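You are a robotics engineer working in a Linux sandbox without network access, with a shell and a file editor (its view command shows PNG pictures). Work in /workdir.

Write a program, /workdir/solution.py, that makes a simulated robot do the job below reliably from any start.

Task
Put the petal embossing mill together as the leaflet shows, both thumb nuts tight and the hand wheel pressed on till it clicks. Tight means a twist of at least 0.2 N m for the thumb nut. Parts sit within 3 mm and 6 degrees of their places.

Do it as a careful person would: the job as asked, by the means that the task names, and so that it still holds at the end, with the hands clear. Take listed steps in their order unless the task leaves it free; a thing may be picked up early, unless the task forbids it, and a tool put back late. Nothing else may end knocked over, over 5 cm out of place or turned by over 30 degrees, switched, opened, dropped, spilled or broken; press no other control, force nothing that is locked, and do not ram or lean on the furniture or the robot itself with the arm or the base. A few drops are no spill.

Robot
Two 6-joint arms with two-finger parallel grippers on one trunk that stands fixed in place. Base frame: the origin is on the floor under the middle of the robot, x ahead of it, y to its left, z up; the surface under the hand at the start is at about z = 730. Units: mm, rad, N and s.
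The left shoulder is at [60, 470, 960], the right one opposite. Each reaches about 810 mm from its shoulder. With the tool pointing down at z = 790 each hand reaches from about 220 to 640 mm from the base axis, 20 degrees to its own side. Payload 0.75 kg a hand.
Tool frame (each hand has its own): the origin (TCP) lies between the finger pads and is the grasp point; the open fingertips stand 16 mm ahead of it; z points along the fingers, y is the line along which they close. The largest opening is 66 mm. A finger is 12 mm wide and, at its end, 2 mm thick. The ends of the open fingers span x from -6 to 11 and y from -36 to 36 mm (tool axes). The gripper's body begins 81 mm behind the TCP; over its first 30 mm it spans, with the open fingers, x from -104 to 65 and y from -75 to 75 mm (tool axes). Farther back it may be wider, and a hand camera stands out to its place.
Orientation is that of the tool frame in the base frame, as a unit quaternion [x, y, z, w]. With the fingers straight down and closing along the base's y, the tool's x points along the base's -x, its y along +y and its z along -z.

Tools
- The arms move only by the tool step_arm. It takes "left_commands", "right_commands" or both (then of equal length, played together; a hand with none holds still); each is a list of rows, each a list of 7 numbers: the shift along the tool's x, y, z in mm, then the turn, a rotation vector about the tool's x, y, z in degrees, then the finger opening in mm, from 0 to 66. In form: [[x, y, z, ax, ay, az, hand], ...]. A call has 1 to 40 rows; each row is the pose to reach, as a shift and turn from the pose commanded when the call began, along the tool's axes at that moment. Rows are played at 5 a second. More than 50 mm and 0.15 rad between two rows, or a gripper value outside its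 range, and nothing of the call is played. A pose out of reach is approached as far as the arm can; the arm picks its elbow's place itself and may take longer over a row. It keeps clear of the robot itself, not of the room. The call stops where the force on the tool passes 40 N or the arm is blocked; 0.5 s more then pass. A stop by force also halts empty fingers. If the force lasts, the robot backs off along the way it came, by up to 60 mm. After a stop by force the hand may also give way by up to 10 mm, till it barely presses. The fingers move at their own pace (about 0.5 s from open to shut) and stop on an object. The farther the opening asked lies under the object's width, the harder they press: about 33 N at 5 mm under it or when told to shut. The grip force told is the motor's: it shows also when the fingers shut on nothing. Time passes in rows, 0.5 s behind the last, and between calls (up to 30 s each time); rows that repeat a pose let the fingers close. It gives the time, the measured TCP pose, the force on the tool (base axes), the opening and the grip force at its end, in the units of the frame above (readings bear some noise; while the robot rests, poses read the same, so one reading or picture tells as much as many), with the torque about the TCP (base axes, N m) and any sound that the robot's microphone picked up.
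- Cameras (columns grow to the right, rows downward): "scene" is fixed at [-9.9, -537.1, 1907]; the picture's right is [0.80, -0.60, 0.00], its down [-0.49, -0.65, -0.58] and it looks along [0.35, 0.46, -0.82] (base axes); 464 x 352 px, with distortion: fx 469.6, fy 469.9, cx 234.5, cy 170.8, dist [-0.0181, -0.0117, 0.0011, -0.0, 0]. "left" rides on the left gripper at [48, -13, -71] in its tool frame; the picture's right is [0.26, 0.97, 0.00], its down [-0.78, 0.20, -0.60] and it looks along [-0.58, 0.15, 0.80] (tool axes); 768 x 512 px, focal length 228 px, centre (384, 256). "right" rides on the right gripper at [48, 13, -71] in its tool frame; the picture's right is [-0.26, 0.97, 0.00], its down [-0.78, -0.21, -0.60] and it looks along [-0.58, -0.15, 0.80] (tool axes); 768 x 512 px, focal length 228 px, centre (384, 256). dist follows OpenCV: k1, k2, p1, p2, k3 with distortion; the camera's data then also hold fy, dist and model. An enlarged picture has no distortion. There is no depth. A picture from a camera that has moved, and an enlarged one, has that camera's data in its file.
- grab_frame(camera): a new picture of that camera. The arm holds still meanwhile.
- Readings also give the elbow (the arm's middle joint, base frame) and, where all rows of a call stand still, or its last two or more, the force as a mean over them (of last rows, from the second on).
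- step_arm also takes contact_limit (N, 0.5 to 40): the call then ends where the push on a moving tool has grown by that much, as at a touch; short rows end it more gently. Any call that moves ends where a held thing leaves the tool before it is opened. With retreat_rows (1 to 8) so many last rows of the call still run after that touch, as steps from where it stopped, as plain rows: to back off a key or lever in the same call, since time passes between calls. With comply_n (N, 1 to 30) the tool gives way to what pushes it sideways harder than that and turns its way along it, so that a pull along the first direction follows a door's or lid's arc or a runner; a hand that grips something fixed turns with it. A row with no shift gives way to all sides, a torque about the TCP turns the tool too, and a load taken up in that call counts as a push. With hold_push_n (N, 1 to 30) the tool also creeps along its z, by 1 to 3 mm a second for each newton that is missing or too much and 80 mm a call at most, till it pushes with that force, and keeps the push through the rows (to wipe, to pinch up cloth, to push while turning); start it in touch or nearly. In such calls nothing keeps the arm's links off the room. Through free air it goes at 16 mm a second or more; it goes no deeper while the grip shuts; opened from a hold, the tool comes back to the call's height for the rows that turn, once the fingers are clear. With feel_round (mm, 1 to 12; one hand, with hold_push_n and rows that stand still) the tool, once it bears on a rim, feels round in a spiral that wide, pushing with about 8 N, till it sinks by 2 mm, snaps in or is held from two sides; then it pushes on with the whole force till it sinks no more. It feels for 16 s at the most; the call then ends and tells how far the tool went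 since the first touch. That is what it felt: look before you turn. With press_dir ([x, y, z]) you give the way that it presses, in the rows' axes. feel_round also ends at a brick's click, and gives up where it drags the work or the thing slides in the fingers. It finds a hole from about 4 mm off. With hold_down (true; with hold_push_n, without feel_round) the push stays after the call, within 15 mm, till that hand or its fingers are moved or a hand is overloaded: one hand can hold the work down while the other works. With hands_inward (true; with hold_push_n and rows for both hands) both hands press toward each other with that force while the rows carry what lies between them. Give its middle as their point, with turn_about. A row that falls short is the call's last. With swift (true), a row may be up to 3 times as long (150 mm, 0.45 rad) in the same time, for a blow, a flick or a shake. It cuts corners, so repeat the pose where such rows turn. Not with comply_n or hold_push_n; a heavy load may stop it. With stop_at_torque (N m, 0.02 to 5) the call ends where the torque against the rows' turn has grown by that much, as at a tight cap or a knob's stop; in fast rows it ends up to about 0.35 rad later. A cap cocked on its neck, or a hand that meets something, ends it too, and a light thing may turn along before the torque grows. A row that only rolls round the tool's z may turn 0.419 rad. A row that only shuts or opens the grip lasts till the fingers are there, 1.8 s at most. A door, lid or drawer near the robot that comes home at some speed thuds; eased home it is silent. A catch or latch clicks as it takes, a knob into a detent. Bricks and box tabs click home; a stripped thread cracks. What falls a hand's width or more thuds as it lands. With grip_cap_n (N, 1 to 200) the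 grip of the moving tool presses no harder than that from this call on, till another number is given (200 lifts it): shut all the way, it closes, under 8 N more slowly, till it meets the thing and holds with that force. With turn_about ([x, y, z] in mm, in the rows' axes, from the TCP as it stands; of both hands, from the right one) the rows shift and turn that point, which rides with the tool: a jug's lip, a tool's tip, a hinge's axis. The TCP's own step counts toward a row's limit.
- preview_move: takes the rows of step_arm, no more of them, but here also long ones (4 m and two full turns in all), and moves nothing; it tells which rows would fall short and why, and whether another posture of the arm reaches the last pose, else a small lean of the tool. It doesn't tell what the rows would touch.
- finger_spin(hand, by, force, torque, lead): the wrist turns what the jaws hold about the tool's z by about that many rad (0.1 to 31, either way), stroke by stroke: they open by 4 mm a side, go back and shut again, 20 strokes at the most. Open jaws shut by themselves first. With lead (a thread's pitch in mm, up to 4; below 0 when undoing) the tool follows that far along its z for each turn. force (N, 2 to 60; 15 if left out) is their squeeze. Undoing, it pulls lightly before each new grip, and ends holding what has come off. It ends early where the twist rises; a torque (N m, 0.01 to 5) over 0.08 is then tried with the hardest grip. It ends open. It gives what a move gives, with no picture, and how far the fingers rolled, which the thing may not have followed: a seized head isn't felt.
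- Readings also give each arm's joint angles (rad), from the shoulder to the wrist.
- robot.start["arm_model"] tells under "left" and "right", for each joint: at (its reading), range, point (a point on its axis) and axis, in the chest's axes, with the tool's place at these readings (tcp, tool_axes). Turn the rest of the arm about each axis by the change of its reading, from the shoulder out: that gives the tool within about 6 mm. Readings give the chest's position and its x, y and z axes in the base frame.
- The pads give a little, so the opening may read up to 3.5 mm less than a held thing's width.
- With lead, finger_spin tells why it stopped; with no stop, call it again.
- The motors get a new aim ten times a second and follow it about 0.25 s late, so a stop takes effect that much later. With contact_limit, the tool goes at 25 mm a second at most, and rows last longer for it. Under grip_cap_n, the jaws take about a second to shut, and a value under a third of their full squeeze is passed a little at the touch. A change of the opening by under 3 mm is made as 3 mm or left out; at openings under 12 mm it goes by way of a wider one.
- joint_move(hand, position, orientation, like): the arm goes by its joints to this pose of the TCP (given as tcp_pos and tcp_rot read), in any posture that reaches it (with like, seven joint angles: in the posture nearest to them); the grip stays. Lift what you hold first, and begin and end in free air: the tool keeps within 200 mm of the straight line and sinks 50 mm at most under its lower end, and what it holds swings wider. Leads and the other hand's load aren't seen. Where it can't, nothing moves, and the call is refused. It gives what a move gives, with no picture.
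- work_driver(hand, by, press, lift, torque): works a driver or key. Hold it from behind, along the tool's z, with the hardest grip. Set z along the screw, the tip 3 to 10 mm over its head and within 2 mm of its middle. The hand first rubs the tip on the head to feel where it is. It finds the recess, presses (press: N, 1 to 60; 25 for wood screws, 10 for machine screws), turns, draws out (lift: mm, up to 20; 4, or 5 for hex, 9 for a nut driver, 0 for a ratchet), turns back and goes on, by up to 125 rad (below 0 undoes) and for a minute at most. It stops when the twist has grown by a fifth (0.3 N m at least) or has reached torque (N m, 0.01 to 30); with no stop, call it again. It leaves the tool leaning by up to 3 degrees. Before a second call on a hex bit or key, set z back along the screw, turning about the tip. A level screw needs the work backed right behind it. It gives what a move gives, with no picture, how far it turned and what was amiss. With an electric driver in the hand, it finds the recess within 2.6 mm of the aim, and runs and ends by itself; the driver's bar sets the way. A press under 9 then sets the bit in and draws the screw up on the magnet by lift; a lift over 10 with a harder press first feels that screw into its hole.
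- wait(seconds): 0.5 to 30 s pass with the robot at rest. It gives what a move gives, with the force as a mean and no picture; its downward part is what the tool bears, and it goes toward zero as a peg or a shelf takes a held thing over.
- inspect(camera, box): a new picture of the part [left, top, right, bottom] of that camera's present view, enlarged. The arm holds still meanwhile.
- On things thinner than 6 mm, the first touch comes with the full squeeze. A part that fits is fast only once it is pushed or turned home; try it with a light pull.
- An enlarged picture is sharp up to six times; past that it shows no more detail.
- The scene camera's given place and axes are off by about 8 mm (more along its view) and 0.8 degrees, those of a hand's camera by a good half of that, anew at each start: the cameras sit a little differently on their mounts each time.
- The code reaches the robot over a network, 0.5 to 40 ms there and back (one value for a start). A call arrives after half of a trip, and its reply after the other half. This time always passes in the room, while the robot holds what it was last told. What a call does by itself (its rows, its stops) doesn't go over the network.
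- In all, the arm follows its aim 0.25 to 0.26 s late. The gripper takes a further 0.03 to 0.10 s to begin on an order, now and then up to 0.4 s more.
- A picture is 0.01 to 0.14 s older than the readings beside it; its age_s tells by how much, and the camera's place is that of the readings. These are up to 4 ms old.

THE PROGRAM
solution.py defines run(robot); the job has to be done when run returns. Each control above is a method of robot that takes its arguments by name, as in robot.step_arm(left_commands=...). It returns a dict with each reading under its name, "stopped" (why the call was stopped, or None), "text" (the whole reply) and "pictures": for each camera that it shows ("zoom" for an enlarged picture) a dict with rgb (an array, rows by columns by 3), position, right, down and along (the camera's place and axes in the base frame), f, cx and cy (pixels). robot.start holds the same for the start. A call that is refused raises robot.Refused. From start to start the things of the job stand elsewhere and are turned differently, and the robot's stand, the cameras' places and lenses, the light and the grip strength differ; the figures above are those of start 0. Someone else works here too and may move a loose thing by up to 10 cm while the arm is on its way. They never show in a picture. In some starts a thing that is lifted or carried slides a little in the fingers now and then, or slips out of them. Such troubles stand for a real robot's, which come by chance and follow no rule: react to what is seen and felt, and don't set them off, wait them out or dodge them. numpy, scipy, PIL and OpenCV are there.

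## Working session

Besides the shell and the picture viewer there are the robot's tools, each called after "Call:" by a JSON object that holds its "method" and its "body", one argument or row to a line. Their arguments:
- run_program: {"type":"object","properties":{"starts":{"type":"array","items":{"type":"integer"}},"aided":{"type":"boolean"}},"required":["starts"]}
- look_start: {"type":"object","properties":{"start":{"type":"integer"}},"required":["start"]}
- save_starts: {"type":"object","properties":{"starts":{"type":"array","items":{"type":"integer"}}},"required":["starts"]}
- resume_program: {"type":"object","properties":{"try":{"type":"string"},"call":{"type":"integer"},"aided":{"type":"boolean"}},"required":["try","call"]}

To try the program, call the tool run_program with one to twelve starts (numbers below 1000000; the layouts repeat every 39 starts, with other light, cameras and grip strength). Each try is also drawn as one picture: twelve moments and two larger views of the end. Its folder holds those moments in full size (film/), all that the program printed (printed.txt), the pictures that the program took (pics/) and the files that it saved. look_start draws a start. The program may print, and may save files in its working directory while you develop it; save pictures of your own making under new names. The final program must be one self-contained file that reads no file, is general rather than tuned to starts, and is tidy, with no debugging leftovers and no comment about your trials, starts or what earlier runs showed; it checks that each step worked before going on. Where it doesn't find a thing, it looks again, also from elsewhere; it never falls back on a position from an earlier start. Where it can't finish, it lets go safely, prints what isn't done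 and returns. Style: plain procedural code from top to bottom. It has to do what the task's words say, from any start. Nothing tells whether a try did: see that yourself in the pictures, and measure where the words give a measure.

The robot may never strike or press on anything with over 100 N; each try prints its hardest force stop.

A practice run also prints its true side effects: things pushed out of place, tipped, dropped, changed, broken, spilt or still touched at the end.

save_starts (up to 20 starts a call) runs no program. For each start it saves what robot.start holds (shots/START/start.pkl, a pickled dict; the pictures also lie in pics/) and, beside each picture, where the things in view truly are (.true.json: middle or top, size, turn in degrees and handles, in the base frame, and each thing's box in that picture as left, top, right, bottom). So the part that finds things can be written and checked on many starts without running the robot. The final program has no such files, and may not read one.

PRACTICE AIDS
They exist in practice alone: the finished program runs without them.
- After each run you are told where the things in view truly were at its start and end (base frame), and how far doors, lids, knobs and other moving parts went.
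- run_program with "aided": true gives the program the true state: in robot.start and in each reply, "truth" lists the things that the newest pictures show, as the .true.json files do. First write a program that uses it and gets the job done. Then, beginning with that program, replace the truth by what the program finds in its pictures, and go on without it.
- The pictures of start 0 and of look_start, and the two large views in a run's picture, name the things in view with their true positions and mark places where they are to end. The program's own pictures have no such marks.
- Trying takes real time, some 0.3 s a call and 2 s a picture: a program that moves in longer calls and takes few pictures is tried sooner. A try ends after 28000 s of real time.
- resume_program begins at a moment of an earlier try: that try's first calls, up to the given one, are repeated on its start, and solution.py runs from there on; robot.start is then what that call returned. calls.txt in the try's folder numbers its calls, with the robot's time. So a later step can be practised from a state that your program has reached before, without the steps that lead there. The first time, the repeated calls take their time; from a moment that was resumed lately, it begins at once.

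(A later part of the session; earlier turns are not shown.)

```bash
cd /workdir; cat src/g_steps.py
```

```text
# ---------------------------------------------------------------- taking and laying down

ATTEMPTS, SHORT_STAGE, FIRMEST_PUSH = 5, 2.5, 32.0


def holding():
    return next((h for h, arm in W.arms.items() if arm.held), None)


def let_go(h, play):
    """Open the fingers by play and draw the hand back along them."""
    arm = W.arms[h]
    thing, arm.held = arm.held, None
    if thing:
        thing.T = tool_pose(h) @ arm.grip
    set_fingers(h, max(arm.width, arm.opening if thing else 0) + play)
    glide(h, tool_pose(h) @ shift(-BACK_OFF * Z), 8)


def pick(thing, choice):
    """Take a loose part, looking at it twice on the way."""
    h, kind, arm = choice.h, thing.kind, W.arms[choice.h]
    hold, views = inv(thing.T) @ choice.T, []
    arm.fingers, arm.width = WIDE_OPEN, choice.width
    travel(h, joints_for(h, choice.T @ shift(-BACK_OFF * Z)))
    for back in (22, 12):
        before = thing.T @ shift(kind.model.centre)
        views.insert(0, look_at(h, thing))
        if not find_again(thing, views):
            forget(thing, thing.T)
            glide(h, tool_pose(h) @ shift(-(BACK_OFF - 22) * (back < 22) * Z - 5 * Z))
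            scan(look(h))
            raise Trouble(f'the {kind.name} is not where it was')
        moved = gap(before, thing.T @ shift(kind.model.centre))
        log(' seen again', moved[:3], moved[3:] / DEG) #D
        if np.linalg.norm(moved[:3]) > 12 or np.linalg.norm(moved[3:]) > 12 * DEG:
            raise Trouble(f'the {kind.name} lies differently now')
        arm.fingers = min(WIDE_OPEN, choice.width + 13)
        T = thing.T @ hold
        if back == 22:
            glide(h, T @ shift(-back * Z))
    try:
        for attempt in range(3):
            arrive(h, T @ shift(-back * Z), T[:3, 2], 1.0)
            push(h, T[:3, 2], back)
            if np.linalg.norm(gap(tool_pose(h), T)[:3]) < 1.8 + attempt / 2:
                break
        set_fingers(h, 0)
        log(' gripped', arm.opening, 'of', choice.width, W.reply[h + '_finger_force']) #D
        if not choice.final - 5 < arm.opening < choice.width + 2.5:
            raise Trouble(f'the fingers missed the {kind.name}')
    except Trouble:
        let_go(h, 13)
        raise
    grip = inv(tool_pose(h)) @ thing.T
    centred = shift(-carry(grip @ hold, [PAD])[0, 1] * Y) @ grip
    arm.held, arm.width, arm.grip = thing, choice.final, choice.grip if choice.rough else centred
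    glide(h, shift(30 * Z) @ tool_pose(h), 7)
    measure_grip(h, [look_at(h, thing)])
    return h


def measure_grip(h, views):
    """See how the held part sits between the fingers. It may have swung about the line between them."""
    arm, V = W.arms[h], views[0]
    kind, guess = arm.held.kind, V.tool @ arm.grip
    others, axes, pinch = covers(V, arm.held) + mill_shapes(), V.tool[:3, :3], carry(V.tool, [PAD])[0]
    fits = [fit_part(views, kind, guess, belief(guess, [3, 0.8, 3], 1.5, axes), others, (4, 2.5, 1.5, 1.2))]
    for swings, reach, widths in (((0, -4, 4), 5, (4, 2.5, 1.5, 1.2)), (range(-48, 49, 6), 14, (9, 6, 4, 2.5, 1.5, 1.2))):
        swung = [nudge(guess, np.r_[0, 0, 0, a * DEG * axes[:, 1]], pinch) for a in swings]
        fits += [fit_part(views, kind, T, belief(T, [4, 1.2, 4], [2, 3, 2], axes), others, widths)
                 for T in sweep(V, kind.model, swung, reach, others, 5)]
        fit = max(fits, key=lambda f: f.evidence + 0.12 * abs(f.evidence) * (f is fits[0]))
        if fit.score > 0.62:
            break
    change = gap(arm.grip @ shift(kind.model.centre), inv(V.tool) @ fit.T @ shift(kind.model.centre)) #D
    show(V, kind.model, fit.T, others, f'grip {fit.score:.2f}'); log(' grip', fit.score, fit is fits[0], change[:3], change[3:] / DEG, 'opening', arm.opening) #D
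    if fit.score > 0.35:
        arm.grip = inv(V.tool) @ fit.T


def put_down(h, seat=None):
    """Lay the held part on the board, ready for a better grasp."""
    arm = W.arms[h]
    for _ in range(3):
        choice = plan_relay(h, seat)
        site = choice.T @ arm.grip
        travel(h, joints_for(h, shift(60 * Z) @ choice.T) if in_reach(joints_for(h, shift(60 * Z) @ choice.T))
               else joints_for(h, shift(30 * Z) @ choice.T))
        scan(look(h))
        if clearance(carry(site[None], arm.held.kind.model.skin), 0, W.holders + mill_shapes() + loose_shapes())[0] > 10:
            break
    measure_grip(h, [look_at(h, arm.held)])
    arrive(h, shift(6 * Z) @ site @ inv(arm.grip), -Z, 2.5)
    push(h, -Z, 14, 2.0)
    let_go(h, 9)


def push(h, way, depth, lag=3.0, careful=0):
    """Go on along way in stages, until depth or until the tool is held up. So many stages at first are short ones."""
    rest = depth - SHORT_STAGE * careful
    count = int(rest / 6.1) + 1
    for stage in [SHORT_STAGE] * careful + [rest / count] * count:
        if advance(h, stage * way) > lag:
            break


# ---------------------------------------------------------------- fitting parts in

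def see_mill(h, seat, size):
    """Look at a seat, close up and whole. Gives the views and the frame's pose in them."""
    views = [look(h, seat, size), look(h)]
    F = sight_frame(views[::-1])
    if F is None and find_frame(views[1]):
        F = sight_frame([place_view(V) for V in views[::-1]])
    log(' frame seen', F is not None) #D
    return views, F


def share_in_view(h, q):
    """How much of the frame the held part would leave in view in a posture."""
    arm = W.arms[h]
    V = place_view(Record(hand=h, q=q, f=arm.focal, c=np.array([384, 256]), size=np.array([768, 512]), gripper=gripper(arm.opening, 1)))
    return len(visible(V, W.frame, frame_pose(), covers(V) + seated_shapes(), 9999)) / len(W.frame.at)


def peek(h):
    """Step aside to see the frame past the held part, and come back."""
    arm, here = W.arms[h], tool_pose(h)
    shifts = np.vstack([ring(r, z, 8) for r, z in ((50, 10), (90, 25))])
    turns = np.vstack([ring(0.3, z, 4) for z in (-0.5, 0, 0.5)])
    q = joints_for(h, pose(turn(turns) @ here[:3, :3], here[:3, 3] + shifts[:, None]).reshape(-1, 4, 4))
    q = q[(strain(q) < 2) & (np.abs(q - arm.q).max(1) < 1.2)]
    q = q[free_room(h, q, arm.opening, obstacles() + W.leaflet) > 12]
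    worth = np.array([share_in_view(h, p) for p in q]) - 0.02 * strain(q) - 0.02 * np.abs(q - arm.q).sum(1)
    for i in np.argsort(-worth)[:12:4]:
        travel(h, q[i])
        log(' peek', worth[i], share_in_view(h, q[i]), gap(here, tool_pose(h))) #D
        if see_mill(h, frame_pose()[:3, 3] + 80 * Z, 100)[1] is not None:
            return travel(h, joints_for(h, here))
    raise Trouble('the frame is not to be seen')


def aim(h, seat):
    """The tool pose that has the held part in its seat, by new pictures, and whether they show more than a sliver of the frame."""
    arm = W.arms[h]
    model = arm.held.kind.model
    here, there = middle_of(model, tool_pose(h) @ arm.grip), middle_of(model, frame_pose() @ seat)
    views, F = see_mill(h, 0.7 * here + 0.3 * there, 1.3 * model.radius + 0.4 * np.linalg.norm(here - there) + 8)
    seen = F is not None
    if not seen:
        F = refine(views, W.frame, frame_pose(), belief(frame_pose(), 0.4, 0.15), covers(views[0]) + seated_shapes(), (3, 2, 1.2)).T
        log(' sliver', gap(frame_pose(), F)[:3], gap(frame_pose(), F)[3:] / DEG) #D
    measure_grip(h, views)
    show(views[0], [(model, views[0].tool @ arm.grip), (W.frame, F)], None, covers(views[0]) + mill_shapes(), 'aim') #D
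    return F @ seat @ inv(arm.grip), seen


def bring(h, seat):
    """Carry the held part before its seat, and gives the seat as this grasp meets it. None if the grasp does not suit."""
    kind = W.arms[h].held.kind
    found = seat_options(kind, seat, present_grasp(h), [h])
    if not len(found.cost):
        return None
    choice = subset(found, np.argmin(found.cost))
    log('bring', choice.cost, 'tool z', choice.T[:3, 2], 'x', choice.T[:3, 0], 'q', joints_for(h, choice.T)) #D
    travel(h, joints_for(h, shift(-(kind.entry + 20) * frame_pose()[:3, :3] @ kind.way) @ choice.T))
    return seat @ kind.same[choice.same]


def press_home(h, way):
    """Push the held part along way, harder and harder, until it clicks. Gives whether it did.

    Shoulder and elbow are left to their friction, which bears the push and would else swamp the force reading.
    """
    arm = W.arms[h]
    light, levers = arm.q + lead(h, arm.q, 0.7 * arm.way), lever_arms(h, arm.q)
    round_waist = unit(levers[:, 0])
    for force in range(4, 46, 3):
        if clicked():
            break
        check_stop(h, command(h, light + SOFTNESS * [1, 0, 0.17, 1, 1, 1] * (levers.T @ way) * force / 1000))
        log('   press', force, arm.force, 'real', -arm.force @ round_waist / (way @ round_waist), gap(tool_pose(h, arm.goal), tool_pose(h))[:3]) #D
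        if -arm.force @ round_waist / (way @ round_waist) > FIRMEST_PUSH:
            break
    anchor(h)
    doubt_frame()
    return clicked()


def clicked():
    return 'snap' in W.heard or 'click' in W.heard


def short_of(h, T, way):
    return gap(tool_pose(h), T)[:3] @ way


def coax(h, T, way, short):
    """Bear lightly on a part that is held up on its way to T and urge it to every side in turn.

    Gives T moved to where the part has found its guide, or None if it stays stuck.
    """
    enough, found = max(short_of(h, T, way) - 3, short), None
    for k in range(12):
        side = (k > 0) * (1.2 + 0.15 * k) * turn(2.4 * k * way) @ unit(np.cross(way, X))
        bear(h, shift(side - short_of(h, T, way) * way) @ T, 5 * way + side, way + side / 2)
        log('   coax', k, 'side', side, 'left', gap(tool_pose(h), T)[:3], gap(tool_pose(h), T)[3:] / DEG, 'force', W.arms[h].force) #D
        if short_of(h, T, way) < enough:
            T = found = shift(0.7 * np.cross(way, np.cross(gap(T, tool_pose(h))[:3], way))) @ T
            break
    bear(h, shift(-short_of(h, T, way) * way) @ T, 0 * way, way)
    return found


def work_in(h, T, way, short):
    """Take the tool along way until it is at most so short of T, or stuck."""
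    for count in range(12):
        push(h, way, short_of(h, T, way) + 3, careful=2 * (count == 0))
        if short_of(h, T, way) >= short:
            T = coax(h, T, way, short)
        if T is None or short_of(h, T, way) < short:
            break


def insert(h, seat):
    """Guide the held part into its seat."""
    kind, W.heard = W.arms[h].held.kind, ''
    T, seen = aim(h, seat)
    if not seen:
        peek(h)
        T = aim(h, seat)[0]
    way = frame_pose()[:3, :3] @ kind.way
    outside = shift(-(kind.entry + 15) * way) @ T
    try:
        arrive(h, shift(-(kind.entry + 6) * way) @ T, way, 1.2)
        if kind.entry > kind.gate + 5:
            glide(h, shift(-(kind.gate + 4) * way) @ T, 7)
        for attempt in range(2):
            T = aim(h, seat)[0]
            arrive(h, shift(-kind.gate * way) @ T, way, 0.55)
            work_in(h, T, way, 1.5 + kind.snap)
            left = short_of(h, aim(h, seat)[0], way)
            log(' pushed', kind.name, 'of', kind.gate, 'left', left) #D
            if left < 2.5 + kind.snap and (not kind.snap or press_home(h, way)):
                return
            glide(h, shift(-(kind.gate + 2 - left) * way) @ tool_pose(h), 5)
        raise Trouble(f'the {kind.name} does not go in')
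    except Trouble:
        glide(h, shift(short_of(h, outside, way) * way) @ tool_pose(h), 6)
        raise


def check_seat(h, thing, seat):
    """See whether a part just let go lies in its seat."""
    kind = thing.kind
    views, F = see_mill(h, middle_of(kind.model, thing.T), 1.3 * kind.model.radius + 15)
    T = (frame_pose() if F is None else F) @ seat
    others = covers(views[0], thing) + mill_shapes()
    fit = fit_part(views, kind, T, belief(T, 2.5, 3), others)
    miss = gap(T @ shift(kind.model.centre), fit.T @ shift(kind.model.centre))
    miss[3:] -= T[:3, :3] @ kind.axis * (miss[3:] @ T[:3, :3] @ kind.axis)
    show(views[0], kind.model, fit.T, others, f'seat {fit.score:.2f}'); log(' seat', kind.name, fit.score, miss[:3], miss[3:] / DEG) #D
    thing.T = fit.T
    return fit.score > 0.4 and np.linalg.norm(miss[:3]) < 2.5 and np.linalg.norm(miss[3:]) < 5 * DEG


def recover():
    """After a trouble: a hand that has lost its part opens, and the part is to be looked for."""
    doubt_frame()
    for h, arm in W.arms.items():
        if arm.held and take_in(W.robot.wait(seconds=0.5)) and has_slipped(arm):
            forget(arm.held, tool_pose(h) @ arm.grip)
            arm.held, arm.fingers = None, WIDE_OPEN


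def choose(name, seat):
    """The loose part of this kind that is stuck in the seat, else the one that lies most to the seat's side."""
    if missing(name) > 0:
        search([name], [] if W.lost_at is None else [W.lost_at])
    loose = [t for t in W.things if t.kind.name == name and t.seat is None]
    if not loose:
        raise Trouble(f'no {name} is to be found')
    return max(loose, key=lambda t: (np.linalg.norm(gap(frame_pose() @ seat, t.T)[:3]) < 45, t.T[1, 3] * seat[1, 3]))


def put_in(name, seat):
    """One go at bringing a part to its seat. Gives the part, or None if it was only laid down for a better grasp."""
    h = holding()
    if h is None:
        thing = choose(name, seat)
        choice = plan_pick(thing, seat)
        h = pick(thing, choice)
        if choice.rough:
            return put_down(h, seat)
    if W.arms[h].held.kind.name != name:
        return put_down(h)
    thing, as_held = W.arms[h].held, bring(h, seat)
    if as_held is None:
        return put_down(h, seat)
    insert(h, as_held)
    let_go(h, 7)
    if not check_seat(h, thing, as_held):
        raise Trouble(f'the {name} does not sit right')
    return thing
```

```bash
cd /workdir; cat src/d_motion.py src/h_finish.py src/y_debug.py src/z_test2.py
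```

```text
# ---------------------------------------------------------------- what the robot knows

W = Record()
TABLE_Z, BOARD_THICKNESS, WIDE_OPEN = 730.0, 9.0, 66.0
STAND = solid([box(-300, 182, -640, 640, 780, 836)] + [lathe([(85, 836), (70, 1000)], 8, 60, 470 * s) for s in (1, -1)])


def camera_pose(h, q, offsets):
    return forward(h, q + offsets[:6]) @ pose(turn(offsets[9:]), offsets[6:9]) @ W.arms[h].mount


def offsets_of(h, state=None):
    """The calibration of an arm: six joint offsets, then the shift and turn of its hand."""
    return (W.state if state is None else state)[:12] if h == 'left' else (W.state if state is None else state)[12:24]


def frame_pose(state=None):
    state = W.state if state is None else state
    return pose(turn(state[27] * Z), state[24:27])


def tool_pose(h, q=None):
    offsets = offsets_of(h)
    return forward(h, (W.arms[h].q if q is None else q) + offsets[:6]) @ pose(turn(offsets[9:]), offsets[6:9])


def joints_for(h, T):
    offsets = offsets_of(h)
    return backward(h, T @ inv(pose(turn(offsets[9:]), offsets[6:9]))) - offsets[:6]


def in_reach(q):
    return ((q > JOINT_LOW) & (q < JOINT_HIGH)).all(-1)


def seated_shapes():
    return [(t.kind.model, frame_pose() @ t.seat) for t in W.things if t.seat is not None]


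def loose_shapes(skip=None):
    return [(t.kind.model, t.T) for t in W.things if t.seat is None and t is not skip and not any(t is a.held for a in W.arms.values())]


def mill_shapes():
    return [(W.frame, frame_pose())] + seated_shapes() if W.frame_known else []


def obstacles(skip=None):
    return W.fixed + W.holders + mill_shapes() + loose_shapes(skip)


def clearance(points, spare, shapes, far=25.0):
    """For each row of points, the least room to the shapes, up to far."""
    room = np.full(len(points), far)
    spare = np.broadcast_to(spare, points.shape[1])
    row_low, row_high = points.min(1), points.max(1)
    for model, T in shapes:
        corners = carry(T, box(*np.c_[model.low, model.high].ravel()))
        low, high = corners.min(0) - far, corners.max(0) + far
        rows = np.flatnonzero(((row_high > low) & (row_low < high)).all(1))
        r, c = np.nonzero(((points[rows] > low) & (points[rows] < high)).all(2))
        for k in range(0, len(r), 20000):
            i, j = rows[r[k:k + 20000]], c[k:k + 20000]
            np.minimum.at(room, i, distance(model, carry(inv(T), points[i, j])) - spare[j])
    return room


def hand_room(h, q, opening, shapes):
    """The room that hand and forearm have in the postures q. The thin studs are tested against the hand's body."""
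    points, spare = hand_skin(opening)
    _, elbow, wrist, _ = links(h, q + offsets_of(h)[:6])
    T = tool_pose(h, q)
    forearm = wrist[:, None] + np.linspace(0, 0.5, 5)[:, None] * (elbow - wrist)[:, None] - 38 * Z
    room = clearance(np.concatenate([carry(T, points), forearm], 1), np.r_[spare, np.full(5, 15)], shapes)
    if any(model is W.frame for model, _ in shapes):
        studs = carry(inv(T) @ frame_pose(), np.array([[s * STUD_X, s * CHEEK_Y, STUD_TOP - 3] for s in (1, -1)]))
        room = np.minimum(room, distance(gripper(opening, 4), studs.reshape(-1, 3)).reshape(-1, 2).min(1) - 6)
    return room


def free_room(h, q, opening, shapes):
    """The room that the hand has together with what it holds."""
    arm = W.arms[h]
    room = hand_room(h, q, opening, shapes)
    if arm.held:
        room = np.minimum(room, clearance(carry(tool_pose(h, q) @ arm.grip, arm.held.kind.model.skin), 0, shapes))
    return room


# ---------------------------------------------------------------- moving

DROOP = np.array([0, -0.17, -0.04, -1.0, -0.8, 0]) * DEG
FRICTION = np.array([0.11, 0.6, 0.31, 0.15, 0.07, 0.13]) * DEG
FRICTION_BY_LOAD = np.array([0, 0.066, 0, 0, 0, 0]) * DEG
RUN_UP = np.array([0.2, 0.7, 0.5, 0.3, 0.5, 0.3]) * DEG
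SOFTNESS = np.array([0.38, 0.15, 0.12, 1.0, 0.57, 4.0]) * DEG


def take_in(reply):
    """Note the readings of a reply. The coarse joint angles are sharpened by the tool's position."""
    for h, arm in W.arms.items():
        q = np.delete(reply[h + '_joint angles'], 2)
        J = lever_arms(h, q)
        arm.q = q + J.T @ np.linalg.solve(J @ J.T + 350 ** 2 * np.eye(3), reply[h + '_tcp_pos'] - forward(h, q)[:3, 3])
        arm.opening, arm.force, arm.torque = reply[h + '_opening'], np.array(reply[h + '_ft_force']), np.array(reply[h + '_wrist_torque'])
    W.heard += str(reply.get('heard') or '')
    W.reply = reply; hear(reply) #D
    return reply


def lead(h, q, way):
    """How far the aim must lie from q for the soft joints to stop there when they come from the given sides."""
    arm = W.arms[h]
    torques = weight_torques(h, q, arm.held.kind.mass if arm.held else 0.0)
    return DROOP * torques + way * (FRICTION + FRICTION_BY_LOAD * np.abs(torques)) + np.where(way > 0, *arm.trim)


def command(h, aim):
    """Send the joints to an aim. This is the more exact way to move, and it leaves the aim known."""
    T = forward(h, aim)
    try:
        reply = W.robot.joint_move(hand=h, position=T[:3, 3].tolist(), like=np.insert(aim, 2, 0).tolist(),
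                                   orientation=Rotation.from_matrix(T[:3, :3]).as_quat().tolist())
    except W.robot.Refused as refusal:
        raise Trouble(f'the {h} arm cannot move so: {refusal}')
    W.arms[h].aim = aim
    return take_in(reply)


def anchor(h):
    """Let the arm rest where it stands."""
    arm = W.arms[h]
    arm.goal = arm.q
    command(h, arm.q + (lead(h, arm.q, np.ones(6)) + lead(h, arm.q, -np.ones(6))) / 2)


def has_slipped(arm):
    return arm.held is not None and arm.opening < arm.width - 6


def check_stop(h, reply):
    """Any stop is a trouble, but for one at a torque that was asked for. So is a part that has left the fingers."""
    arm = W.arms[h]
    if reply['stopped']:
        log('stopped', reply['stopped'], arm.force, arm.torque, arm.q) #D
        anchor(h)
        if 'torque grew' not in reply['stopped']:
            raise Trouble(f'the {h} arm was stopped: {reply["stopped"]}')
    if has_slipped(arm):
        raise Trouble(f'the {arm.held.kind.name} has slipped')


def step(h, q, way, learn=0.0):
    """A short move to the posture q, each joint going the given way. The allowance learns this share of the miss."""
    arm = W.arms[h]
    arm.goal, arm.way = q, way
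    check_stop(h, command(h, q + lead(h, q, way)))
    note_drive(h, learn) #D
    J = lever_arms(h, q) * FRICTION ** 0.5
    miss = 0.25 * (q - arm.q) + 0.75 * FRICTION ** 0.5 * (np.linalg.pinv(J) @ lever_arms(h, q) @ (q - arm.q))
    arm.trim = np.clip(arm.trim + learn * np.clip(miss, -0.6 * DEG, 0.6 * DEG) * np.array([way > 0, way < 0]), -0.9 * DEG, 0.9 * DEG)


def drive(h, path, **options):
    """Take the arm through the postures of path, one a row, making up for droop and friction."""
    arm = W.arms[h]
    aims, last, moved = [arm.aim], arm.q, np.zeros(6, bool)
    for q in path:
        going = np.abs(q - last) > 0.02 * DEG
        arm.way, last, moved = np.where(going, np.sign(q - last), arm.way), np.where(going, q, last), moved | going
        aim = np.where(moved, last + lead(h, last, arm.way), arm.aim)
        row = gap(forward(h, aims[-1]), forward(h, aim))
        n = int(max(np.linalg.norm(row[:3]) / 46, np.linalg.norm(row[3:]) / 0.14)) + 1
        aims += list(np.linspace(aims[-1], aim, n + 1)[1:])
    for k in range(1, len(aims), 40):
        steps = inv(forward(h, arm.aim)) @ forward(h, np.array(aims[k:k + 40]))
        rows = np.c_[steps[:, :3, 3], rotvec(steps) / DEG, np.full(len(steps), arm.fingers)]
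        try:
            reply = take_in(W.robot.step_arm(**{h + '_commands': rows.tolist()}, **options))
        except W.robot.Refused as refusal:
            raise Trouble(f'the {h} arm cannot move so: {refusal}')
        arm.aim, arm.goal = aims[k:k + 40][-1], last
        check_stop(h, reply)
        if reply['stopped']:
            break
    return reply


def path_length(h, q):
    T = forward(h, q)
    turns = np.linalg.norm(rotvec(inv(T[:-1]) @ T[1:]), axis=1)
    steps = np.max([np.linalg.norm(np.diff(T[:, :3, 3], axis=0), axis=1), 270 * turns, 200 * np.abs(np.diff(q, axis=0)).max(1)], 0)
    return np.r_[0, np.cumsum(steps)]


def follow(h, q, speed, **options):
    """Go along a finely spaced path at up to speed mm a row, starting and ending gently."""
    s, marks = path_length(h, q), [0.0]
    while marks[-1] < s[-1]:
        marks.append(marks[-1] + min(speed, 1.2 + 1.5 * marks[-1], 8 + 0.8 * (s[-1] - marks[-1])))
    marks = s[-1] * (1 - np.array(marks[-2::-1] or [0]) / (marks[-1] + 1e-9))
    return drive(h, np.array([np.interp(marks, s, joint) for joint in q.T]).T, **options)


def line(h, A, B, n=15):
    """Postures along a straight line between two tool poses."""
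    q = joints_for(h, between(A, B, np.linspace(0, 1, n)))
    if not ((q > LIMIT_LOW) & (q < LIMIT_HIGH))[1:].all() or np.abs(np.diff(q, axis=0)).max() > 0.5:
        raise Trouble(f'the {h} arm cannot reach there')
    return q


def glide(h, T, speed=12, **options):
    return follow(h, line(h, tool_pose(h), T), speed, **options)


def arrive(h, T, way, within):
    """Bring the tool to within so many mm of the line through T along way, with every joint ready to go on along it."""
    if np.linalg.norm(gap(tool_pose(h), T)[:3]) > 16:
        glide(h, shift(-6 * way) @ T)
    q, beyond = line(h, T, shift(8 * way) @ T, 2)
    sides = np.where(beyond >= q, 1, -1)
    for attempt in range(6):
        run_up = q - sides * RUN_UP
        back = np.where(np.abs(run_up - W.arms[h].q) > 0.1 * DEG, np.sign(run_up - W.arms[h].q), -sides)
        step(h, run_up, back, 0.6 * (attempt > 0))
        step(h, q, sides, 0.6 if attempt > 1 else 0.9)
        miss = gap(tool_pose(h), T)
        log('   arrive', miss[:3], miss[3:] / DEG) #D
        if np.linalg.norm(np.cross(miss[:3], way)) < within * (1 + attempt / 7) and abs(miss[:3] @ way) < 1 + within:
            break


def advance(h, offset):
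    """Go on from the last goal by a short offset, steering back to the line. Gives how far the tool then lags behind."""
    arm, along = W.arms[h], unit(offset)
    start = tool_pose(h, arm.goal)
    end, aside = shift(offset) @ start, np.cross(along, np.cross(gap(tool_pose(h), start)[:3], along))
    before, q = line(h, shift(-along) @ end, end, 2)
    way = np.where(np.abs(q - before) > 0.02 * DEG, np.sign(q - before), arm.way)
    steered = joints_for(h, shift(0.7 * np.clip(aside, -1.2, 1.2)) @ end)
    aim = arm.aim + steered - arm.goal + lead(h, q, way) - lead(h, arm.goal, arm.way)
    arm.goal, arm.way = q, way
    check_stop(h, command(h, aim))
    note_drive(h, 0) #D
    log('   advance', offset, 'miss', gap(tool_pose(h), end)[:3], gap(tool_pose(h), end)[3:] / DEG, 'force', arm.force) #D
    return gap(tool_pose(h), end)[:3] @ along


def bear(h, T, force, motion):
    """Let the tool, held up at T, bear on with a force, every joint ready to go on along motion."""
    arm = W.arms[h]
    arm.goal, beyond = line(h, T, shift(motion) @ T, 2)
    arm.way = np.where(beyond >= arm.goal, 1, -1)
    check_stop(h, command(h, arm.goal + lead(h, arm.goal, arm.way) + SOFTNESS * (force @ lever_arms(h, arm.goal)) / 1000))


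def set_fingers(h, opening, **options):
    W.arms[h].fingers = float(np.clip(opening, 0, WIDE_OPEN))
    return drive(h, [W.arms[h].q] * 2, **options)


def route(h, goal):
    """A path to the posture goal that keeps clear of everything known, lifted no higher than need be."""
    start, opening = W.arms[h].q, max(W.arms[h].opening, W.arms[h].fingers)

    def lifted(q, height):
        raised = np.clip(joints_for(h, shift(height * Z) @ tool_pose(h, q)), JOINT_LOW, JOINT_HIGH)
        return raised if np.abs(raised - q).max() < 1.2 else q - [0, height / 500, 0, 0, 0, 0]

    heights = (0, 35, 80, 140, 220)
    ways = [[start, lifted(start, a), lifted((start + goal) / 2, m), lifted(goal, b), goal]
            for a in heights for b in heights for m in {(a + b) / 2, max(a, b) + 70}]
    paths = [np.vstack([np.linspace(p, q, int(np.abs(q - p).max() / 0.03) + 1, endpoint=False) for p, q in zip(w, w[1:])] + [goal])
             for w in ways]
    shapes = obstacles() + W.leaflet + W.unseen
    ends, best = free_room(h, np.array([start, goal]), opening, shapes), (-np.inf, None)
    for path, s in sorted(((p, path_length(h, p)) for p in paths), key=lambda c: c[1][-1]):
        need = np.minimum(18, np.minimum(ends[0] + 0.15 * s, ends[1] + 0.15 * (s[-1] - s)) - 1.5)
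        margin = (free_room(h, path, opening, shapes) - need).min()
        if margin > best[0]:
            best = margin, path
        if margin > 0:
            break
    if best[0] < -5:
        raise Trouble(f'the {h} arm has no free way')
    return best[1]


def home(h):
    return joints_for(h, pose(pointing(0.0, 0.2), [340, 445 * SIDE[h], 1010]))


def travel(h, goal, alone=True):
    """Take the arm to a posture. The other arm gets out of the way first, unless it has work there."""
    other = W.arms[h].other
    if alone and np.abs(W.arms[other].q - home(other)).max() > 0.2:
        follow(other, route(other, home(other)), 40)
    if np.abs(goal - W.arms[h].q).max() > 0.003:
        follow(h, route(h, goal), 30 if W.arms[h].held else 40)


# ---------------------------------------------------------------- screwing a nut down

TWIST, SLIP_TWIST, MOST_TURNS = 0.33, 0.28, 9.5


def see_nut(h, thing):
    """Where the nut sits on its stud, as this hand's camera sees it."""
    V = look_at(h, thing)
    others, upright = covers(V, thing) + mill_shapes(), shift(thing.T[:3, 3])
    fit = fit_part([V], thing.kind, upright, belief(upright, 3, 0.5), others, (14, 9, 6, 4, 2.5, 1.5, 1.2))
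    if fit.score < 0.5:
        fit = best_match(V, thing.kind, [upright], 12, others)
    show(V, thing.kind.model, fit.T, others, f'nut {fit.score:.2f}') #D
    if fit.score < 0.45:
        raise Trouble('the thumb nut is not to be seen on its stud')
    thing.T = fit.T
    return fit.T[:3, 3]


def stroke(h, centre, angle):
    """Grip the nut and turn it, bearing down a little. Gives how far it went and whether it resisted."""
    arm = W.arms[h]
    set_fingers(h, 0)
    log('  closed', arm.opening, arm.force, arm.torque) #D
    if abs(arm.opening - arm.width + 1.5) > 3:
        raise Trouble('the fingers missed the thumb nut')
    start = tool_pose(h)
    poses = arc(start, centre, angle)
    poses[:, 2, 3] -= np.minimum(0.5 * np.arange(len(poses)), 1.5)
    reply = drive(h, joints_for(h, poses[1:]), stop_at_torque=TWIST)
    done = rotvec(inv(poses[len(poses) // 2]) @ tool_pose(h)) @ start[2, :3] + angle * (len(poses) // 2) / (len(poses) - 1)
    twist = np.dot(reply[h + '_wrist_torque'], tool_pose(h)[:3, 2]) / tool_pose(h)[2, 2]
    log('  stroke', done / DEG, 'miss', gap(tool_pose(h), poses[-1])[:3], gap(tool_pose(h), poses[-1])[3:] / DEG, 'F', reply[h + '_ft_force'], 'M', reply[h + '_wrist_torque'], 'twist', twist, arm.opening, reply['stopped']) #D
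    return done, twist > SLIP_TWIST or bool(reply['stopped'])


def tighten(thing, seat):
    """Screw a nut down stroke by stroke, until it sits on the bridge and resists twice running."""
    h, hold, angle = plan_strokes(thing.kind, seat)
    arm, turned, resisted = W.arms[h], 0.0, 0
    arm.width, arm.fingers = thing.kind.widths[0], thing.kind.widths[0] + 13
    travel(h, joints_for(h, shift(thing.T[:3, 3]) @ hold @ shift(-BACK_OFF * Z)))
    glide(h, shift(see_nut(h, thing)) @ hold @ shift(-12 * Z), 8)
    try:
        while resisted < 2 and -turned < 2 * np.pi * MOST_TURNS:
            centre = see_nut(h, thing)
            miss = gap(tool_pose(h), shift(centre) @ hold)
            log(' nut at', carry(inv(frame_pose()), [centre])[0], 'turned', turned / DEG, 'miss', miss[:3], miss[3:] / DEG); truth_log(h) #D
            if np.linalg.norm(miss[:3]) > 2:
                arrive(h, shift(centre) @ hold, hold[:3, 2], 1.2)
            done, hard = stroke(h, centre, angle)
            turned, resisted = turned + done, (resisted + 1) * hard
            set_fingers(h, arm.width + 13)
            if resisted < 2:
                drive(h, joints_for(h, arc(shift(centre) @ hold, centre, done)[::-1]))
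    finally:
        doubt_frame()
        let_go(h, 13)
    lowered = shift((BRIDGE_TOP - THREAD_TOP) * Z) @ seat
    if resisted < 2 or not check_seat(h, thing, lowered):
        raise Trouble('the thumb nut does not come tight')
    return lowered


# ---------------------------------------------------------------- the job

def make_room():
    """Before the mill grows, bring the parts that it would hem in out into the open."""
    for step, (name, place) in enumerate(SEATS):
        for thing in [t for t in W.things if t.kind.name == name and not t.kind.lifted]:
            try:
                if not holding() and hemmed_in(thing, step):
                    log('hemmed in', name, thing.T[:3, 3]) #D
                    put_down(pick(thing, plan_pick(thing, shift(place))), shift(place))
            except Trouble as trouble:
                log('TROUBLE', trouble) #D
                recover()


def mount(name, seat):
    """Put one part in its seat, trying again after a trouble."""
    thing, troubles = None, 0
    for _ in range(3 * ATTEMPTS):
        try:
            thing = thing or put_in(name, seat)
            if thing:
                thing.seat = tighten(thing, seat) if name == 'thumb nut' else seat
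                return
        except Trouble as trouble:
            log('TROUBLE', trouble) #D
            troubles += 1
            if troubles == ATTEMPTS:
                raise
            recover()
    raise Trouble(f'no grasp brings the {name} to its place')


def clear_hands():
    """Lay down what is still held and take both hands away from the work."""
    for h in sorted(SIDE, key=lambda h: W.arms[h].held is None):
        for _ in range(3):
            try:
                if W.arms[h].held:
                    put_down(h)
                travel(h, home(h), alone=False)
                break
            except Trouble:
                recover()


import pickle, time, os
LOG, SHOWN, KEPT, T0, VERBOSE = [], [], [], time.time(), 0
def log(*a, level=0):
    np.set_printoptions(precision=2, suppress=True, linewidth=200)
    s = ' '.join(f'{x:.2f}' if isinstance(x, (float, np.floating)) else str(x) for x in a)
    t = getattr(W, 'reply', {}).get('time_s', 0)
    with open('log.txt', 'a') as f: f.write(f'[{t:6.1f} {time.time()-T0:5.0f}] {s}\n')
def keep(V):
    V.n = len(KEPT); KEPT.append(dict(n=V.n, hand=V.hand, q=V.q, f=V.f, c=V.c, opening=W.arms[V.hand].opening, state=W.state.copy(), tint=V.tint, t=W.reply.get('time_s')))
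FITS = []
def show(V, model, T, others, text):
    FITS.append((getattr(V, 'n', -1), text, T if T is not None else [U for m, U in model], V.camera))
    im = (255 * (V.rgb[:, :, ::-1] / 255.) ** 0.75).astype(np.uint8).copy()
    for m, U, col in [(model, T, (0, 255, 255))] if not isinstance(model, list) else [(m, U, c) for (m, U), c in zip(model, [(0, 255, 255), (255, 0, 255), (0, 255, 0)])]:
        oth = [o for o in others if o[0] is not m or np.abs(o[1] - U).max() > 10]
        for p in project(V, carry(U, m.at[visible(V, m, U, oth, 700)]))[0]:
            cv2.circle(im, tuple(np.round(p * 16).astype(int)), 14, col, -1, cv2.LINE_AA, 4)
    cv2.putText(im, f'{len(SHOWN)} v{getattr(V,"n",-1)} {text}', (5, 28), 0, 0.9, (0, 0, 0), 5); cv2.putText(im, f'{len(SHOWN)} v{getattr(V,"n",-1)} {text}', (5, 28), 0, 0.9, (0, 255, 255), 2)
    cv2.imwrite(f'show_{len(SHOWN):03d}.jpg', im, [1, 80]); SHOWN.append(text); log(f'  show {len(SHOWN)-1} v{getattr(V,"n",-1)}', text)
def dump(name='state.pkl'):
    d = {k: v for k, v in vars(W).items() if k not in ('robot', 'reply')}
    pickle.dump(dict(W=d, kept=KEPT, fits=FITS), open(name, 'wb'))
DRIVES = []
def note_drive(h, learn):
    a = W.arms[h]
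    DRIVES.append(dict(h=h, learn=learn, way=a.way.copy(), aim=a.aim, goal=a.goal, q=a.q.copy(), mass=a.held.kind.mass if a.held else 0, force=a.force, t=W.reply['time_s']))
def checkpoint(k):
    log('CHECKPOINT', k, 'time', W.reply['time_s'])
    dump(f'state_{k}.pkl'); pickle.dump(DRIVES, open('drives.pkl', 'wb'))
def restore(robot, fn):
    d = pickle.load(open(fn, 'rb'))['W']
    vars(W).update(d); W.robot, W.frame, W.kinds = robot, frame_shape(), part_kinds()
    for t in W.things: t.kind = W.kinds[t.kind.name]
    W.heard = ''
    take_in(robot.wait(seconds=0.5))
def resumed(robot):
    """Restores the checkpoint named in /workdir/dev/resume.txt if this is a resumed try; gives the next step."""
    if robot.start['time_s'] < 1: return None
    import glob, re
    for run in open('/workdir/dev/resume.txt').read().split():
        for m in re.finditer(r'CHECKPOINT (\d+) time ([\d.]+)', open(f'/workdir/runs/{run}/log.txt').read()):
            if abs(float(m[2]) - robot.start['time_s']) < 0.06:
                restore(robot, f'/workdir/runs/{run}/state_{m[1]}.pkl'); log('resumed', run, m[1])
                return int(m[1])
    raise RuntimeError(f'no checkpoint at {robot.start["time_s"]}')
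def truth_log(h):
    if 'truth' in W.robot.start:
        r = W.robot.inspect(camera=h, box=[234, 156, 534, 356])
        log('   truth', [(t['name'][:5], t['centre'], t.get('yaw'), t.get('tilt')) for t in r.get('truth', []) if t['name'] in ('thumb nut', 'mill frame', 'hand wheel', 'rubber roller') and t['centre'][2] > 780])
def hear(reply):
    odd = [l for l in reply.get('text', '').split('\n') if any(w in l.lower() for w in ('heard',))]
    if odd: log('SOUND', odd, repr(reply.get('heard')))


def run(robot):
    try:
        first = resumed(robot)
        if first is None:
            begin(robot)
            survey()
            take_in(robot.wait(seconds=0.5)); checkpoint(0)
        if not first:
            make_room()
        if first == 9: doubt_frame()
        for k, (name, place) in list(enumerate(SEATS))[first or 0:LAST]:
            log('=====', k, name)
            mount(name, shift(place))
            take_in(robot.wait(seconds=0.5)); checkpoint(k + 1)
        print('DONE')
    except Trouble as t:
        log('GAVE UP', t); print('GAVE UP', t)
    finally:
        dump(); pickle.dump(DRIVES, open('drives.pkl', 'wb'))
    clear_hands()
LAST = 11
```

```bash
cd /workdir; cat src/f_plan.py; cat dev/cp.py dev/lg.sh dev/ed.py
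```

```text
# ---------------------------------------------------------------- choosing grasps

HANDS = list(SIDE)
BACK_OFF, RELAY_COST, SHOULDER_LOAD = 50.0, 3.0, 12.6


def subset(found, i):
    return Record(**{key: value[i] for key, value in vars(found).items()})


def options(kind, sites, rise, grasps=None, hands=HANDS, same=None):
    """All ways in which an arm can hold the part at one of the sites, back off from it and move it by rise."""
    G, widths, costs = (kind.grasps, kind.widths, kind.costs) if grasps is None else grasps
    local = (kind.same if same is None else same)[:, None] @ G
    site, same, grasp = np.nonzero((np.einsum('ni,sgi->nsg', sites[:, 2, :3], local[..., :3, 2]) < -0.25) & np.isfinite(costs))
    up = np.einsum('ni,nij->nj', sites[site, 2], local[same, grasp])
    floor = np.minimum(carry(sites, kind.model.skin)[..., 2].min(1), W.board[2, 3])[site]
    body = (up[:, :3] @ np.vstack(BODY).T).min(1) - 6
    tips = (up[:, :3] @ np.vstack([FINGER[0], FINGER[0] * [1, -1, 1]]).T).min(1) - np.abs(up[:, 1]) * (widths[grasp] / 2 + 4)
    i = np.flatnonzero(up[:, 3] + np.minimum(body, tips) > floor + 0.5)
    site, same, grasp = site[i], same[i], grasp[i]
    T, columns = sites[site] @ local[same, grasp], []
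    for h in hands:
        q = joints_for(h, T)
        i = np.flatnonzero(in_reach(q))
        cost = strain(q[i]) + 0.6 * np.arccos(np.clip(-T[i, 2, 2], -1, 1)) ** 2 + costs[grasp[i]] / 2
        load = weight_torques(h, q[i], kind.mass)[:, 1]
        cost += np.where(load < SHOULDER_LOAD, 0.8 * np.maximum(load - SHOULDER_LOAD + 1.5, 0) ** 2, np.inf)
        for U in (T[i] @ shift(-BACK_OFF * Z), shift(rise) @ T[i]):
            there = joints_for(h, U)
            cost += np.where(np.abs(there - q[i]).max(1) < 0.8, 0.3 * strain(there), np.inf)
        i, cost = i[np.isfinite(cost)], cost[np.isfinite(cost)]
        columns.append((np.full(len(i), HANDS.index(h)), site[i], same[i], grasp[i], widths[grasp[i]], T[i], cost))
    return Record(**dict(zip(('hand', 'site', 'same', 'grasp', 'width', 'T', 'cost'), map(np.concatenate, zip(*columns)))))


def crowding(found, rise, play, shapes, tightest=0.5):
    """The cost of how near the hand comes to things in each option, its fingers opened by play."""
    room, leaflet = np.full((2, len(found.cost)), 25.0)
    moves = [(0, 0, play), (0, 0.4, 0), (0.35, 0, play), (0, 1, 0), (1, 0, play)]
    for hand, width in set(zip(found.hand, found.width)):
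        for back, part, wider in moves:
            i = np.flatnonzero((found.hand == hand) & (found.width == width) & (room > tightest))
            for i in np.array_split(i, len(i) // 300 + 1) if len(i) else []:
                h, opening = HANDS[hand], min(width + wider, WIDE_OPEN)
                q = joints_for(h, shift(part * rise) @ found.T[i] @ shift(-back * BACK_OFF * Z))
                room[i] = np.minimum(room[i], hand_room(h, q, opening, shapes))
                if back == part == 0:
                    leaflet[i] = hand_room(h, q, opening, W.leaflet)
    cost = 2 * np.maximum(1 - room / 7, 0) ** 2 + 2 * np.maximum(-room, 0) + 0.15 * np.maximum(8 - leaflet, 0)
    return np.where(room > tightest, cost, np.inf)


def cheapest(found, onward, rise, play, shapes, most=900, tightest=0.5):
    """The option with the least cost, counting what follows it and how near it comes to things. None if there is none."""
    total, best = found.cost + onward, None
    order = np.argsort(total)[:min(most, np.isfinite(total).sum())]
    for k in range(0, len(order), 45):
        i = order[k:k + 45]
        if best and best.cost < total[i[0]] + 0.15:
            break
        checked = total[i] + crowding(subset(found, i), rise, play, shapes, tightest)
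        if checked.min() < (best.cost if best else np.inf):
            best = subset(found, i[np.argmin(checked)])
            best.cost, best.h = checked.min(), HANDS[best.hand]
    return best


def least(index, values, size):
    result = np.full(size, np.inf)
    np.minimum.at(result, index, values)
    return result


def seat_options(kind, seat, grasps=None, hands=HANDS):
    """The ways to hold the part in its seat that leave room for the hand."""
    rise = -kind.way * (kind.entry + 20)
    found = options(kind, (frame_pose() @ seat)[None], frame_pose()[:3, :3] @ rise, grasps, hands)
    found.cost += crowding(found, frame_pose()[:3, :3] @ rise, 7, W.fixed + mill_shapes())
    return subset(found, np.isfinite(found.cost))


def free_sites(thing):
    """Poses in which a part can be laid down, and the cost of each: at a dozen places on the board, or at worst where it was."""
    kind, shapes = thing.kind, W.holders + mill_shapes() + loose_shapes(thing)
    grid = carry(W.board, [[x, y, 0] for x in (-135, -105, -70, -20, 40, 110) for y in np.linspace(-360, 360, 19)])
    lying = (turns_about(Z, 12)[:, None] @ kind.rests[:kind.steady]).reshape(-1, 4, 4)
    sites = shift(grid)[:, None] @ lying
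    outline = carry(sites.reshape(-1, 4, 4), kind.model.skin[::len(kind.model.skin) // 60 + 1])
    room = clearance(outline, 0, shapes, 75.0).reshape(len(grid), -1)
    liking, chosen = room.max(1) - 0.12 * np.linalg.norm(grid[:, :2] - [380, 0], axis=1) - 1000 * (room.max(1) < 18), []
    while len(chosen) < 12 and liking.max() > -500:
        chosen.append(np.argmax(liking))
        apart = np.linalg.norm(grid - grid[chosen[-1]], axis=1)
        liking -= 30 * (apart < 110) + 1000 * (apart < 35)
    spot, way = np.nonzero(room[chosen] >= 18)
    costs = RELAY_COST + 0.7 * (way % kind.steady > 0) + 0.03 * np.maximum(40 - room[chosen][spot, way], 0)
    return np.concatenate([sites[chosen][spot, way], thing.T[None]]), np.r_[costs, 40]


def with_relays(thing, value):
    """Extend the cost of each hand's grasps by ways that lay the part down and take it anew.

    Also gives the places for that, each with the cost from there on.
    """
    sites, extra = free_sites(thing)
    found = options(thing.kind, sites, 30 * Z)
    for _ in range(2):
        onward, taken = extra + least(found.site, found.cost + value[found.hand, found.grasp], len(sites)), value
        value = np.minimum(value, least((found.hand, found.grasp), found.cost + onward[found.site], value.shape))
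    return value, Record(sites=sites, onward=onward, extra=extra, value=taken)


def best_pick(thing, T, value):
    found = options(thing.kind, T[None], 30 * Z)
    return cheapest(found, value[found.hand, found.grasp], 30 * Z, 12, obstacles(thing))


def seat_value(kind, seat):
    found = seat_options(kind, seat)
    return least((found.hand, found.grasp), found.cost, (2, len(kind.grasps)))


def rough_pick(thing):
    """A grasp that comes askew or off centre, so that the closing fingers drag the part into a proper one. None if there is none."""
    kind = thing.kind
    pads = (thing.T @ kind.same[:, None] @ kind.grasps @ shift(PAD)).reshape(-1, 4, 4)
    level = np.flatnonzero((np.abs(pads[:, 2, 1]) < 0.45) & (pads[:, 2, 2] < -0.35))
    grid = np.meshgrid(level[::len(level) // 200 + 1], np.arange(-45, 46, 7.5), [0, -6, 6, -12, 12], [0, -5, 5])
    proper, yaw, across, along = [g.ravel() for g in grid]
    R, final = turn(np.outer(yaw * DEG, Z)) @ pads[proper, :3, :3], kind.widths[proper % len(kind.widths)]
    held = shift(along[:, None] * np.cross(pads[proper, :3, 1], Z)) @ pads[proper]
    G = inv(thing.T) @ pose(R, held[:, :3, 3] + across[:, None] * R[..., 1]) @ shift(-PAD)
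    spans = []
    for U in np.array_split(inv(G), 40):
        x, y, z = np.moveaxis(carry(U, kind.model.skin), -1, 0)
        spans.append((np.abs(y) * ((z < 15) & (np.abs(x - 3) < 12 - 0.3 * z) & (np.abs(y) < 42))).max(1))
    widths = 4 * np.ceil(np.maximum(np.concatenate(spans), final / 2 + np.abs(across)) / 2)
    costs = np.where(widths < WIDE_OPEN - 8, 0.1 * np.abs(yaw) + 0.3 * np.abs(across) + 0.3 * np.abs(along), np.inf)
    found = options(kind, thing.T[None], 30 * Z, (G, widths, costs), same=np.eye(4)[None])
    choice = cheapest(found, 0, 30 * Z, 12, obstacles(thing), 6000, -4.5)
    if choice:
        choice.rough, choice.final, choice.grip = True, final[choice.grasp], inv(held[choice.grasp] @ shift(-PAD)) @ thing.T
    return choice


def plan_pick(thing, seat):
    """The grasp that leads to the seat with the least trouble. A part hemmed in gets a rough one, to bring it into the open."""
    value = seat_value(thing.kind, seat)
    choice = best_pick(thing, thing.T, value)
    log('direct', thing.kind.name, choice and (choice.h, choice.cost), 'seat', value.min(1)) #D
    if choice is None or choice.cost > value.min() + RELAY_COST + 1.5:
        choice = best_pick(thing, thing.T, with_relays(thing, value)[0])
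    if choice:
        choice.rough, choice.final = False, choice.width
    choice = choice or rough_pick(thing)
    if choice is None:
        forget(thing, thing.T)
        raise Trouble(f'there is no way to take the {thing.kind.name}')
    log('pick plan', choice.h, choice.cost, 'rough', choice.rough, 'width', choice.width, 'tool z', choice.T[:3, 2], 'x', choice.T[:3, 0], 'q', joints_for(choice.h, choice.T)) #D
    return choice


def hemmed_in(thing, step):
    """Whether the mill, built up to a step, would leave no proper grasp on a part."""
    mill = [(W.frame, frame_pose())] + [(W.kinds[name].model, frame_pose() @ shift(place)) for name, place in SEATS[:step]]
    return cheapest(options(thing.kind, thing.T[None], 30 * Z), 0, 30 * Z, 12, W.fixed + W.holders + mill) is None


def present_grasp(h):
    arm = W.arms[h]
    return inv(arm.grip)[None], np.array([arm.width]), np.zeros(1)


def plan_relay(h, seat):
    """Where to lay the held part down so that a better grasp is to be had. Without a seat, anywhere."""
    thing = W.arms[h].held
    value = np.zeros((2, len(thing.kind.grasps))) if seat is None else seat_value(thing.kind, seat)
    relays, best = with_relays(thing, value)[1], None
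    found = options(thing.kind, shift(3 * Z) @ relays.sites, 30 * Z, present_grasp(h), [h])
    for _ in range(10):
        choice = cheapest(found, relays.onward[found.site], 30 * Z, 9, obstacles(thing))
        if choice is None or (best and best.cost < choice.cost + 0.3):
            break
        then = best_pick(thing, relays.sites[choice.site], relays.value)
        choice.cost += relays.extra[choice.site] + (then.cost if then else 50) - relays.onward[choice.site]
        relays.onward[choice.site] = np.inf
        best = choice if best is None or choice.cost < best.cost else best
    if best is None:
        raise Trouble(f'there is no place to lay the {thing.kind.name} down')
    log('relay plan', best.cost, relays.sites[best.site][:3, 3], 'up', relays.sites[best.site][2, :3]) #D
    return best


def plan_strokes(kind, seat):
    """The easiest wide stroke round a stud: the hand, its pose on the nut at the start, and the angle."""
    found, n = seat_options(kind, seat), len(kind.same)
    lean = np.arccos(np.clip(-found.T[:, 2, 2], -1, 1))
    cost = least((found.hand, found.grasp, found.same), found.cost + lean, (2, len(kind.grasps), n))
    steps = np.arange(3, n // 2 + 1)
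    total = np.array([np.max([np.roll(cost, k, 2) for k in range(s + 1)], 0) + 9 / s for s in steps])
    for i in np.argsort(total, axis=None)[:np.isfinite(total).sum()]:
        s, hand, grasp, same = np.unravel_index(i, total.shape)
        hold, angle = frame_pose() @ seat @ kind.same[same] @ kind.grasps[grasp], -2 * np.pi * steps[s] / n
        centre = (frame_pose() @ seat)[:3, 3]
        q = joints_for(HANDS[hand], arc(hold, centre, angle))
        if np.abs(np.diff(q, axis=0)).max() < 0.25:
            log('strokes', HANDS[hand], total.ravel()[i], 'angle', angle / DEG, 'tool z', hold[:3, 2], 'x', hold[:3, 0], 'q', q[0], q[len(q) // 2], q[-1]) #D
            return HANDS[hand], shift(-centre) @ hold, angle
    raise Trouble('there is no room to turn the thumb nut')
import sys,re
for run in sys.argv[1:]:
    calls=[l.split() for l in open(f'/workdir/runs/{run}/calls.txt') if l[0].isdigit()]
    for m in re.finditer(r'CHECKPOINT (\d+) time ([\d.]+)', open(f'/workdir/runs/{run}/log.txt').read()):
        print(run,'checkpoint',m[1],'call',[c[0] for c in calls if c[3]=='wait' and abs(float(c[1])-float(m[2]))<0.06])
    r=open('/workdir/dev/resume.txt').read().split()
    open('/workdir/dev/resume.txt','w').write(' '.join([run]+[x for x in r if x!=run]))
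#!/bin/bash
grep "=====\|TROUBLE\|pushed\| seat \|stopped\|plan \|gripped\|bring\|GAVE\|SOUND\|strokes\|CHECKPOINT 0" /workdir/runs/$1/log.txt | grep -v "show\|direct" | sed -e 's/np.float64//g' -e 's/  */ /g' | cut -c1-${2:-170}
def sub(fn,a,b,n=1):
    fn='/workdir/src/'+fn
    s=open(fn).read(); assert s.count(a)>=1,(fn,a)
    if n==1: assert s.count(a)==1,(fn,a,s.count(a))
    open(fn,'w').write(s.replace(a,b))
def replace_def(fn,name,text):
    import re
    fn='/workdir/src/'+fn
    s=open(fn).read(); m=re.search(r'^def '+name+r'\(.*?(?=\n\n\n|\n*\Z)',s,re.S|re.M); assert m,(fn,name)
    open(fn,'w').write(s[:m.start()]+text.strip('\n')+s[m.end():])
```

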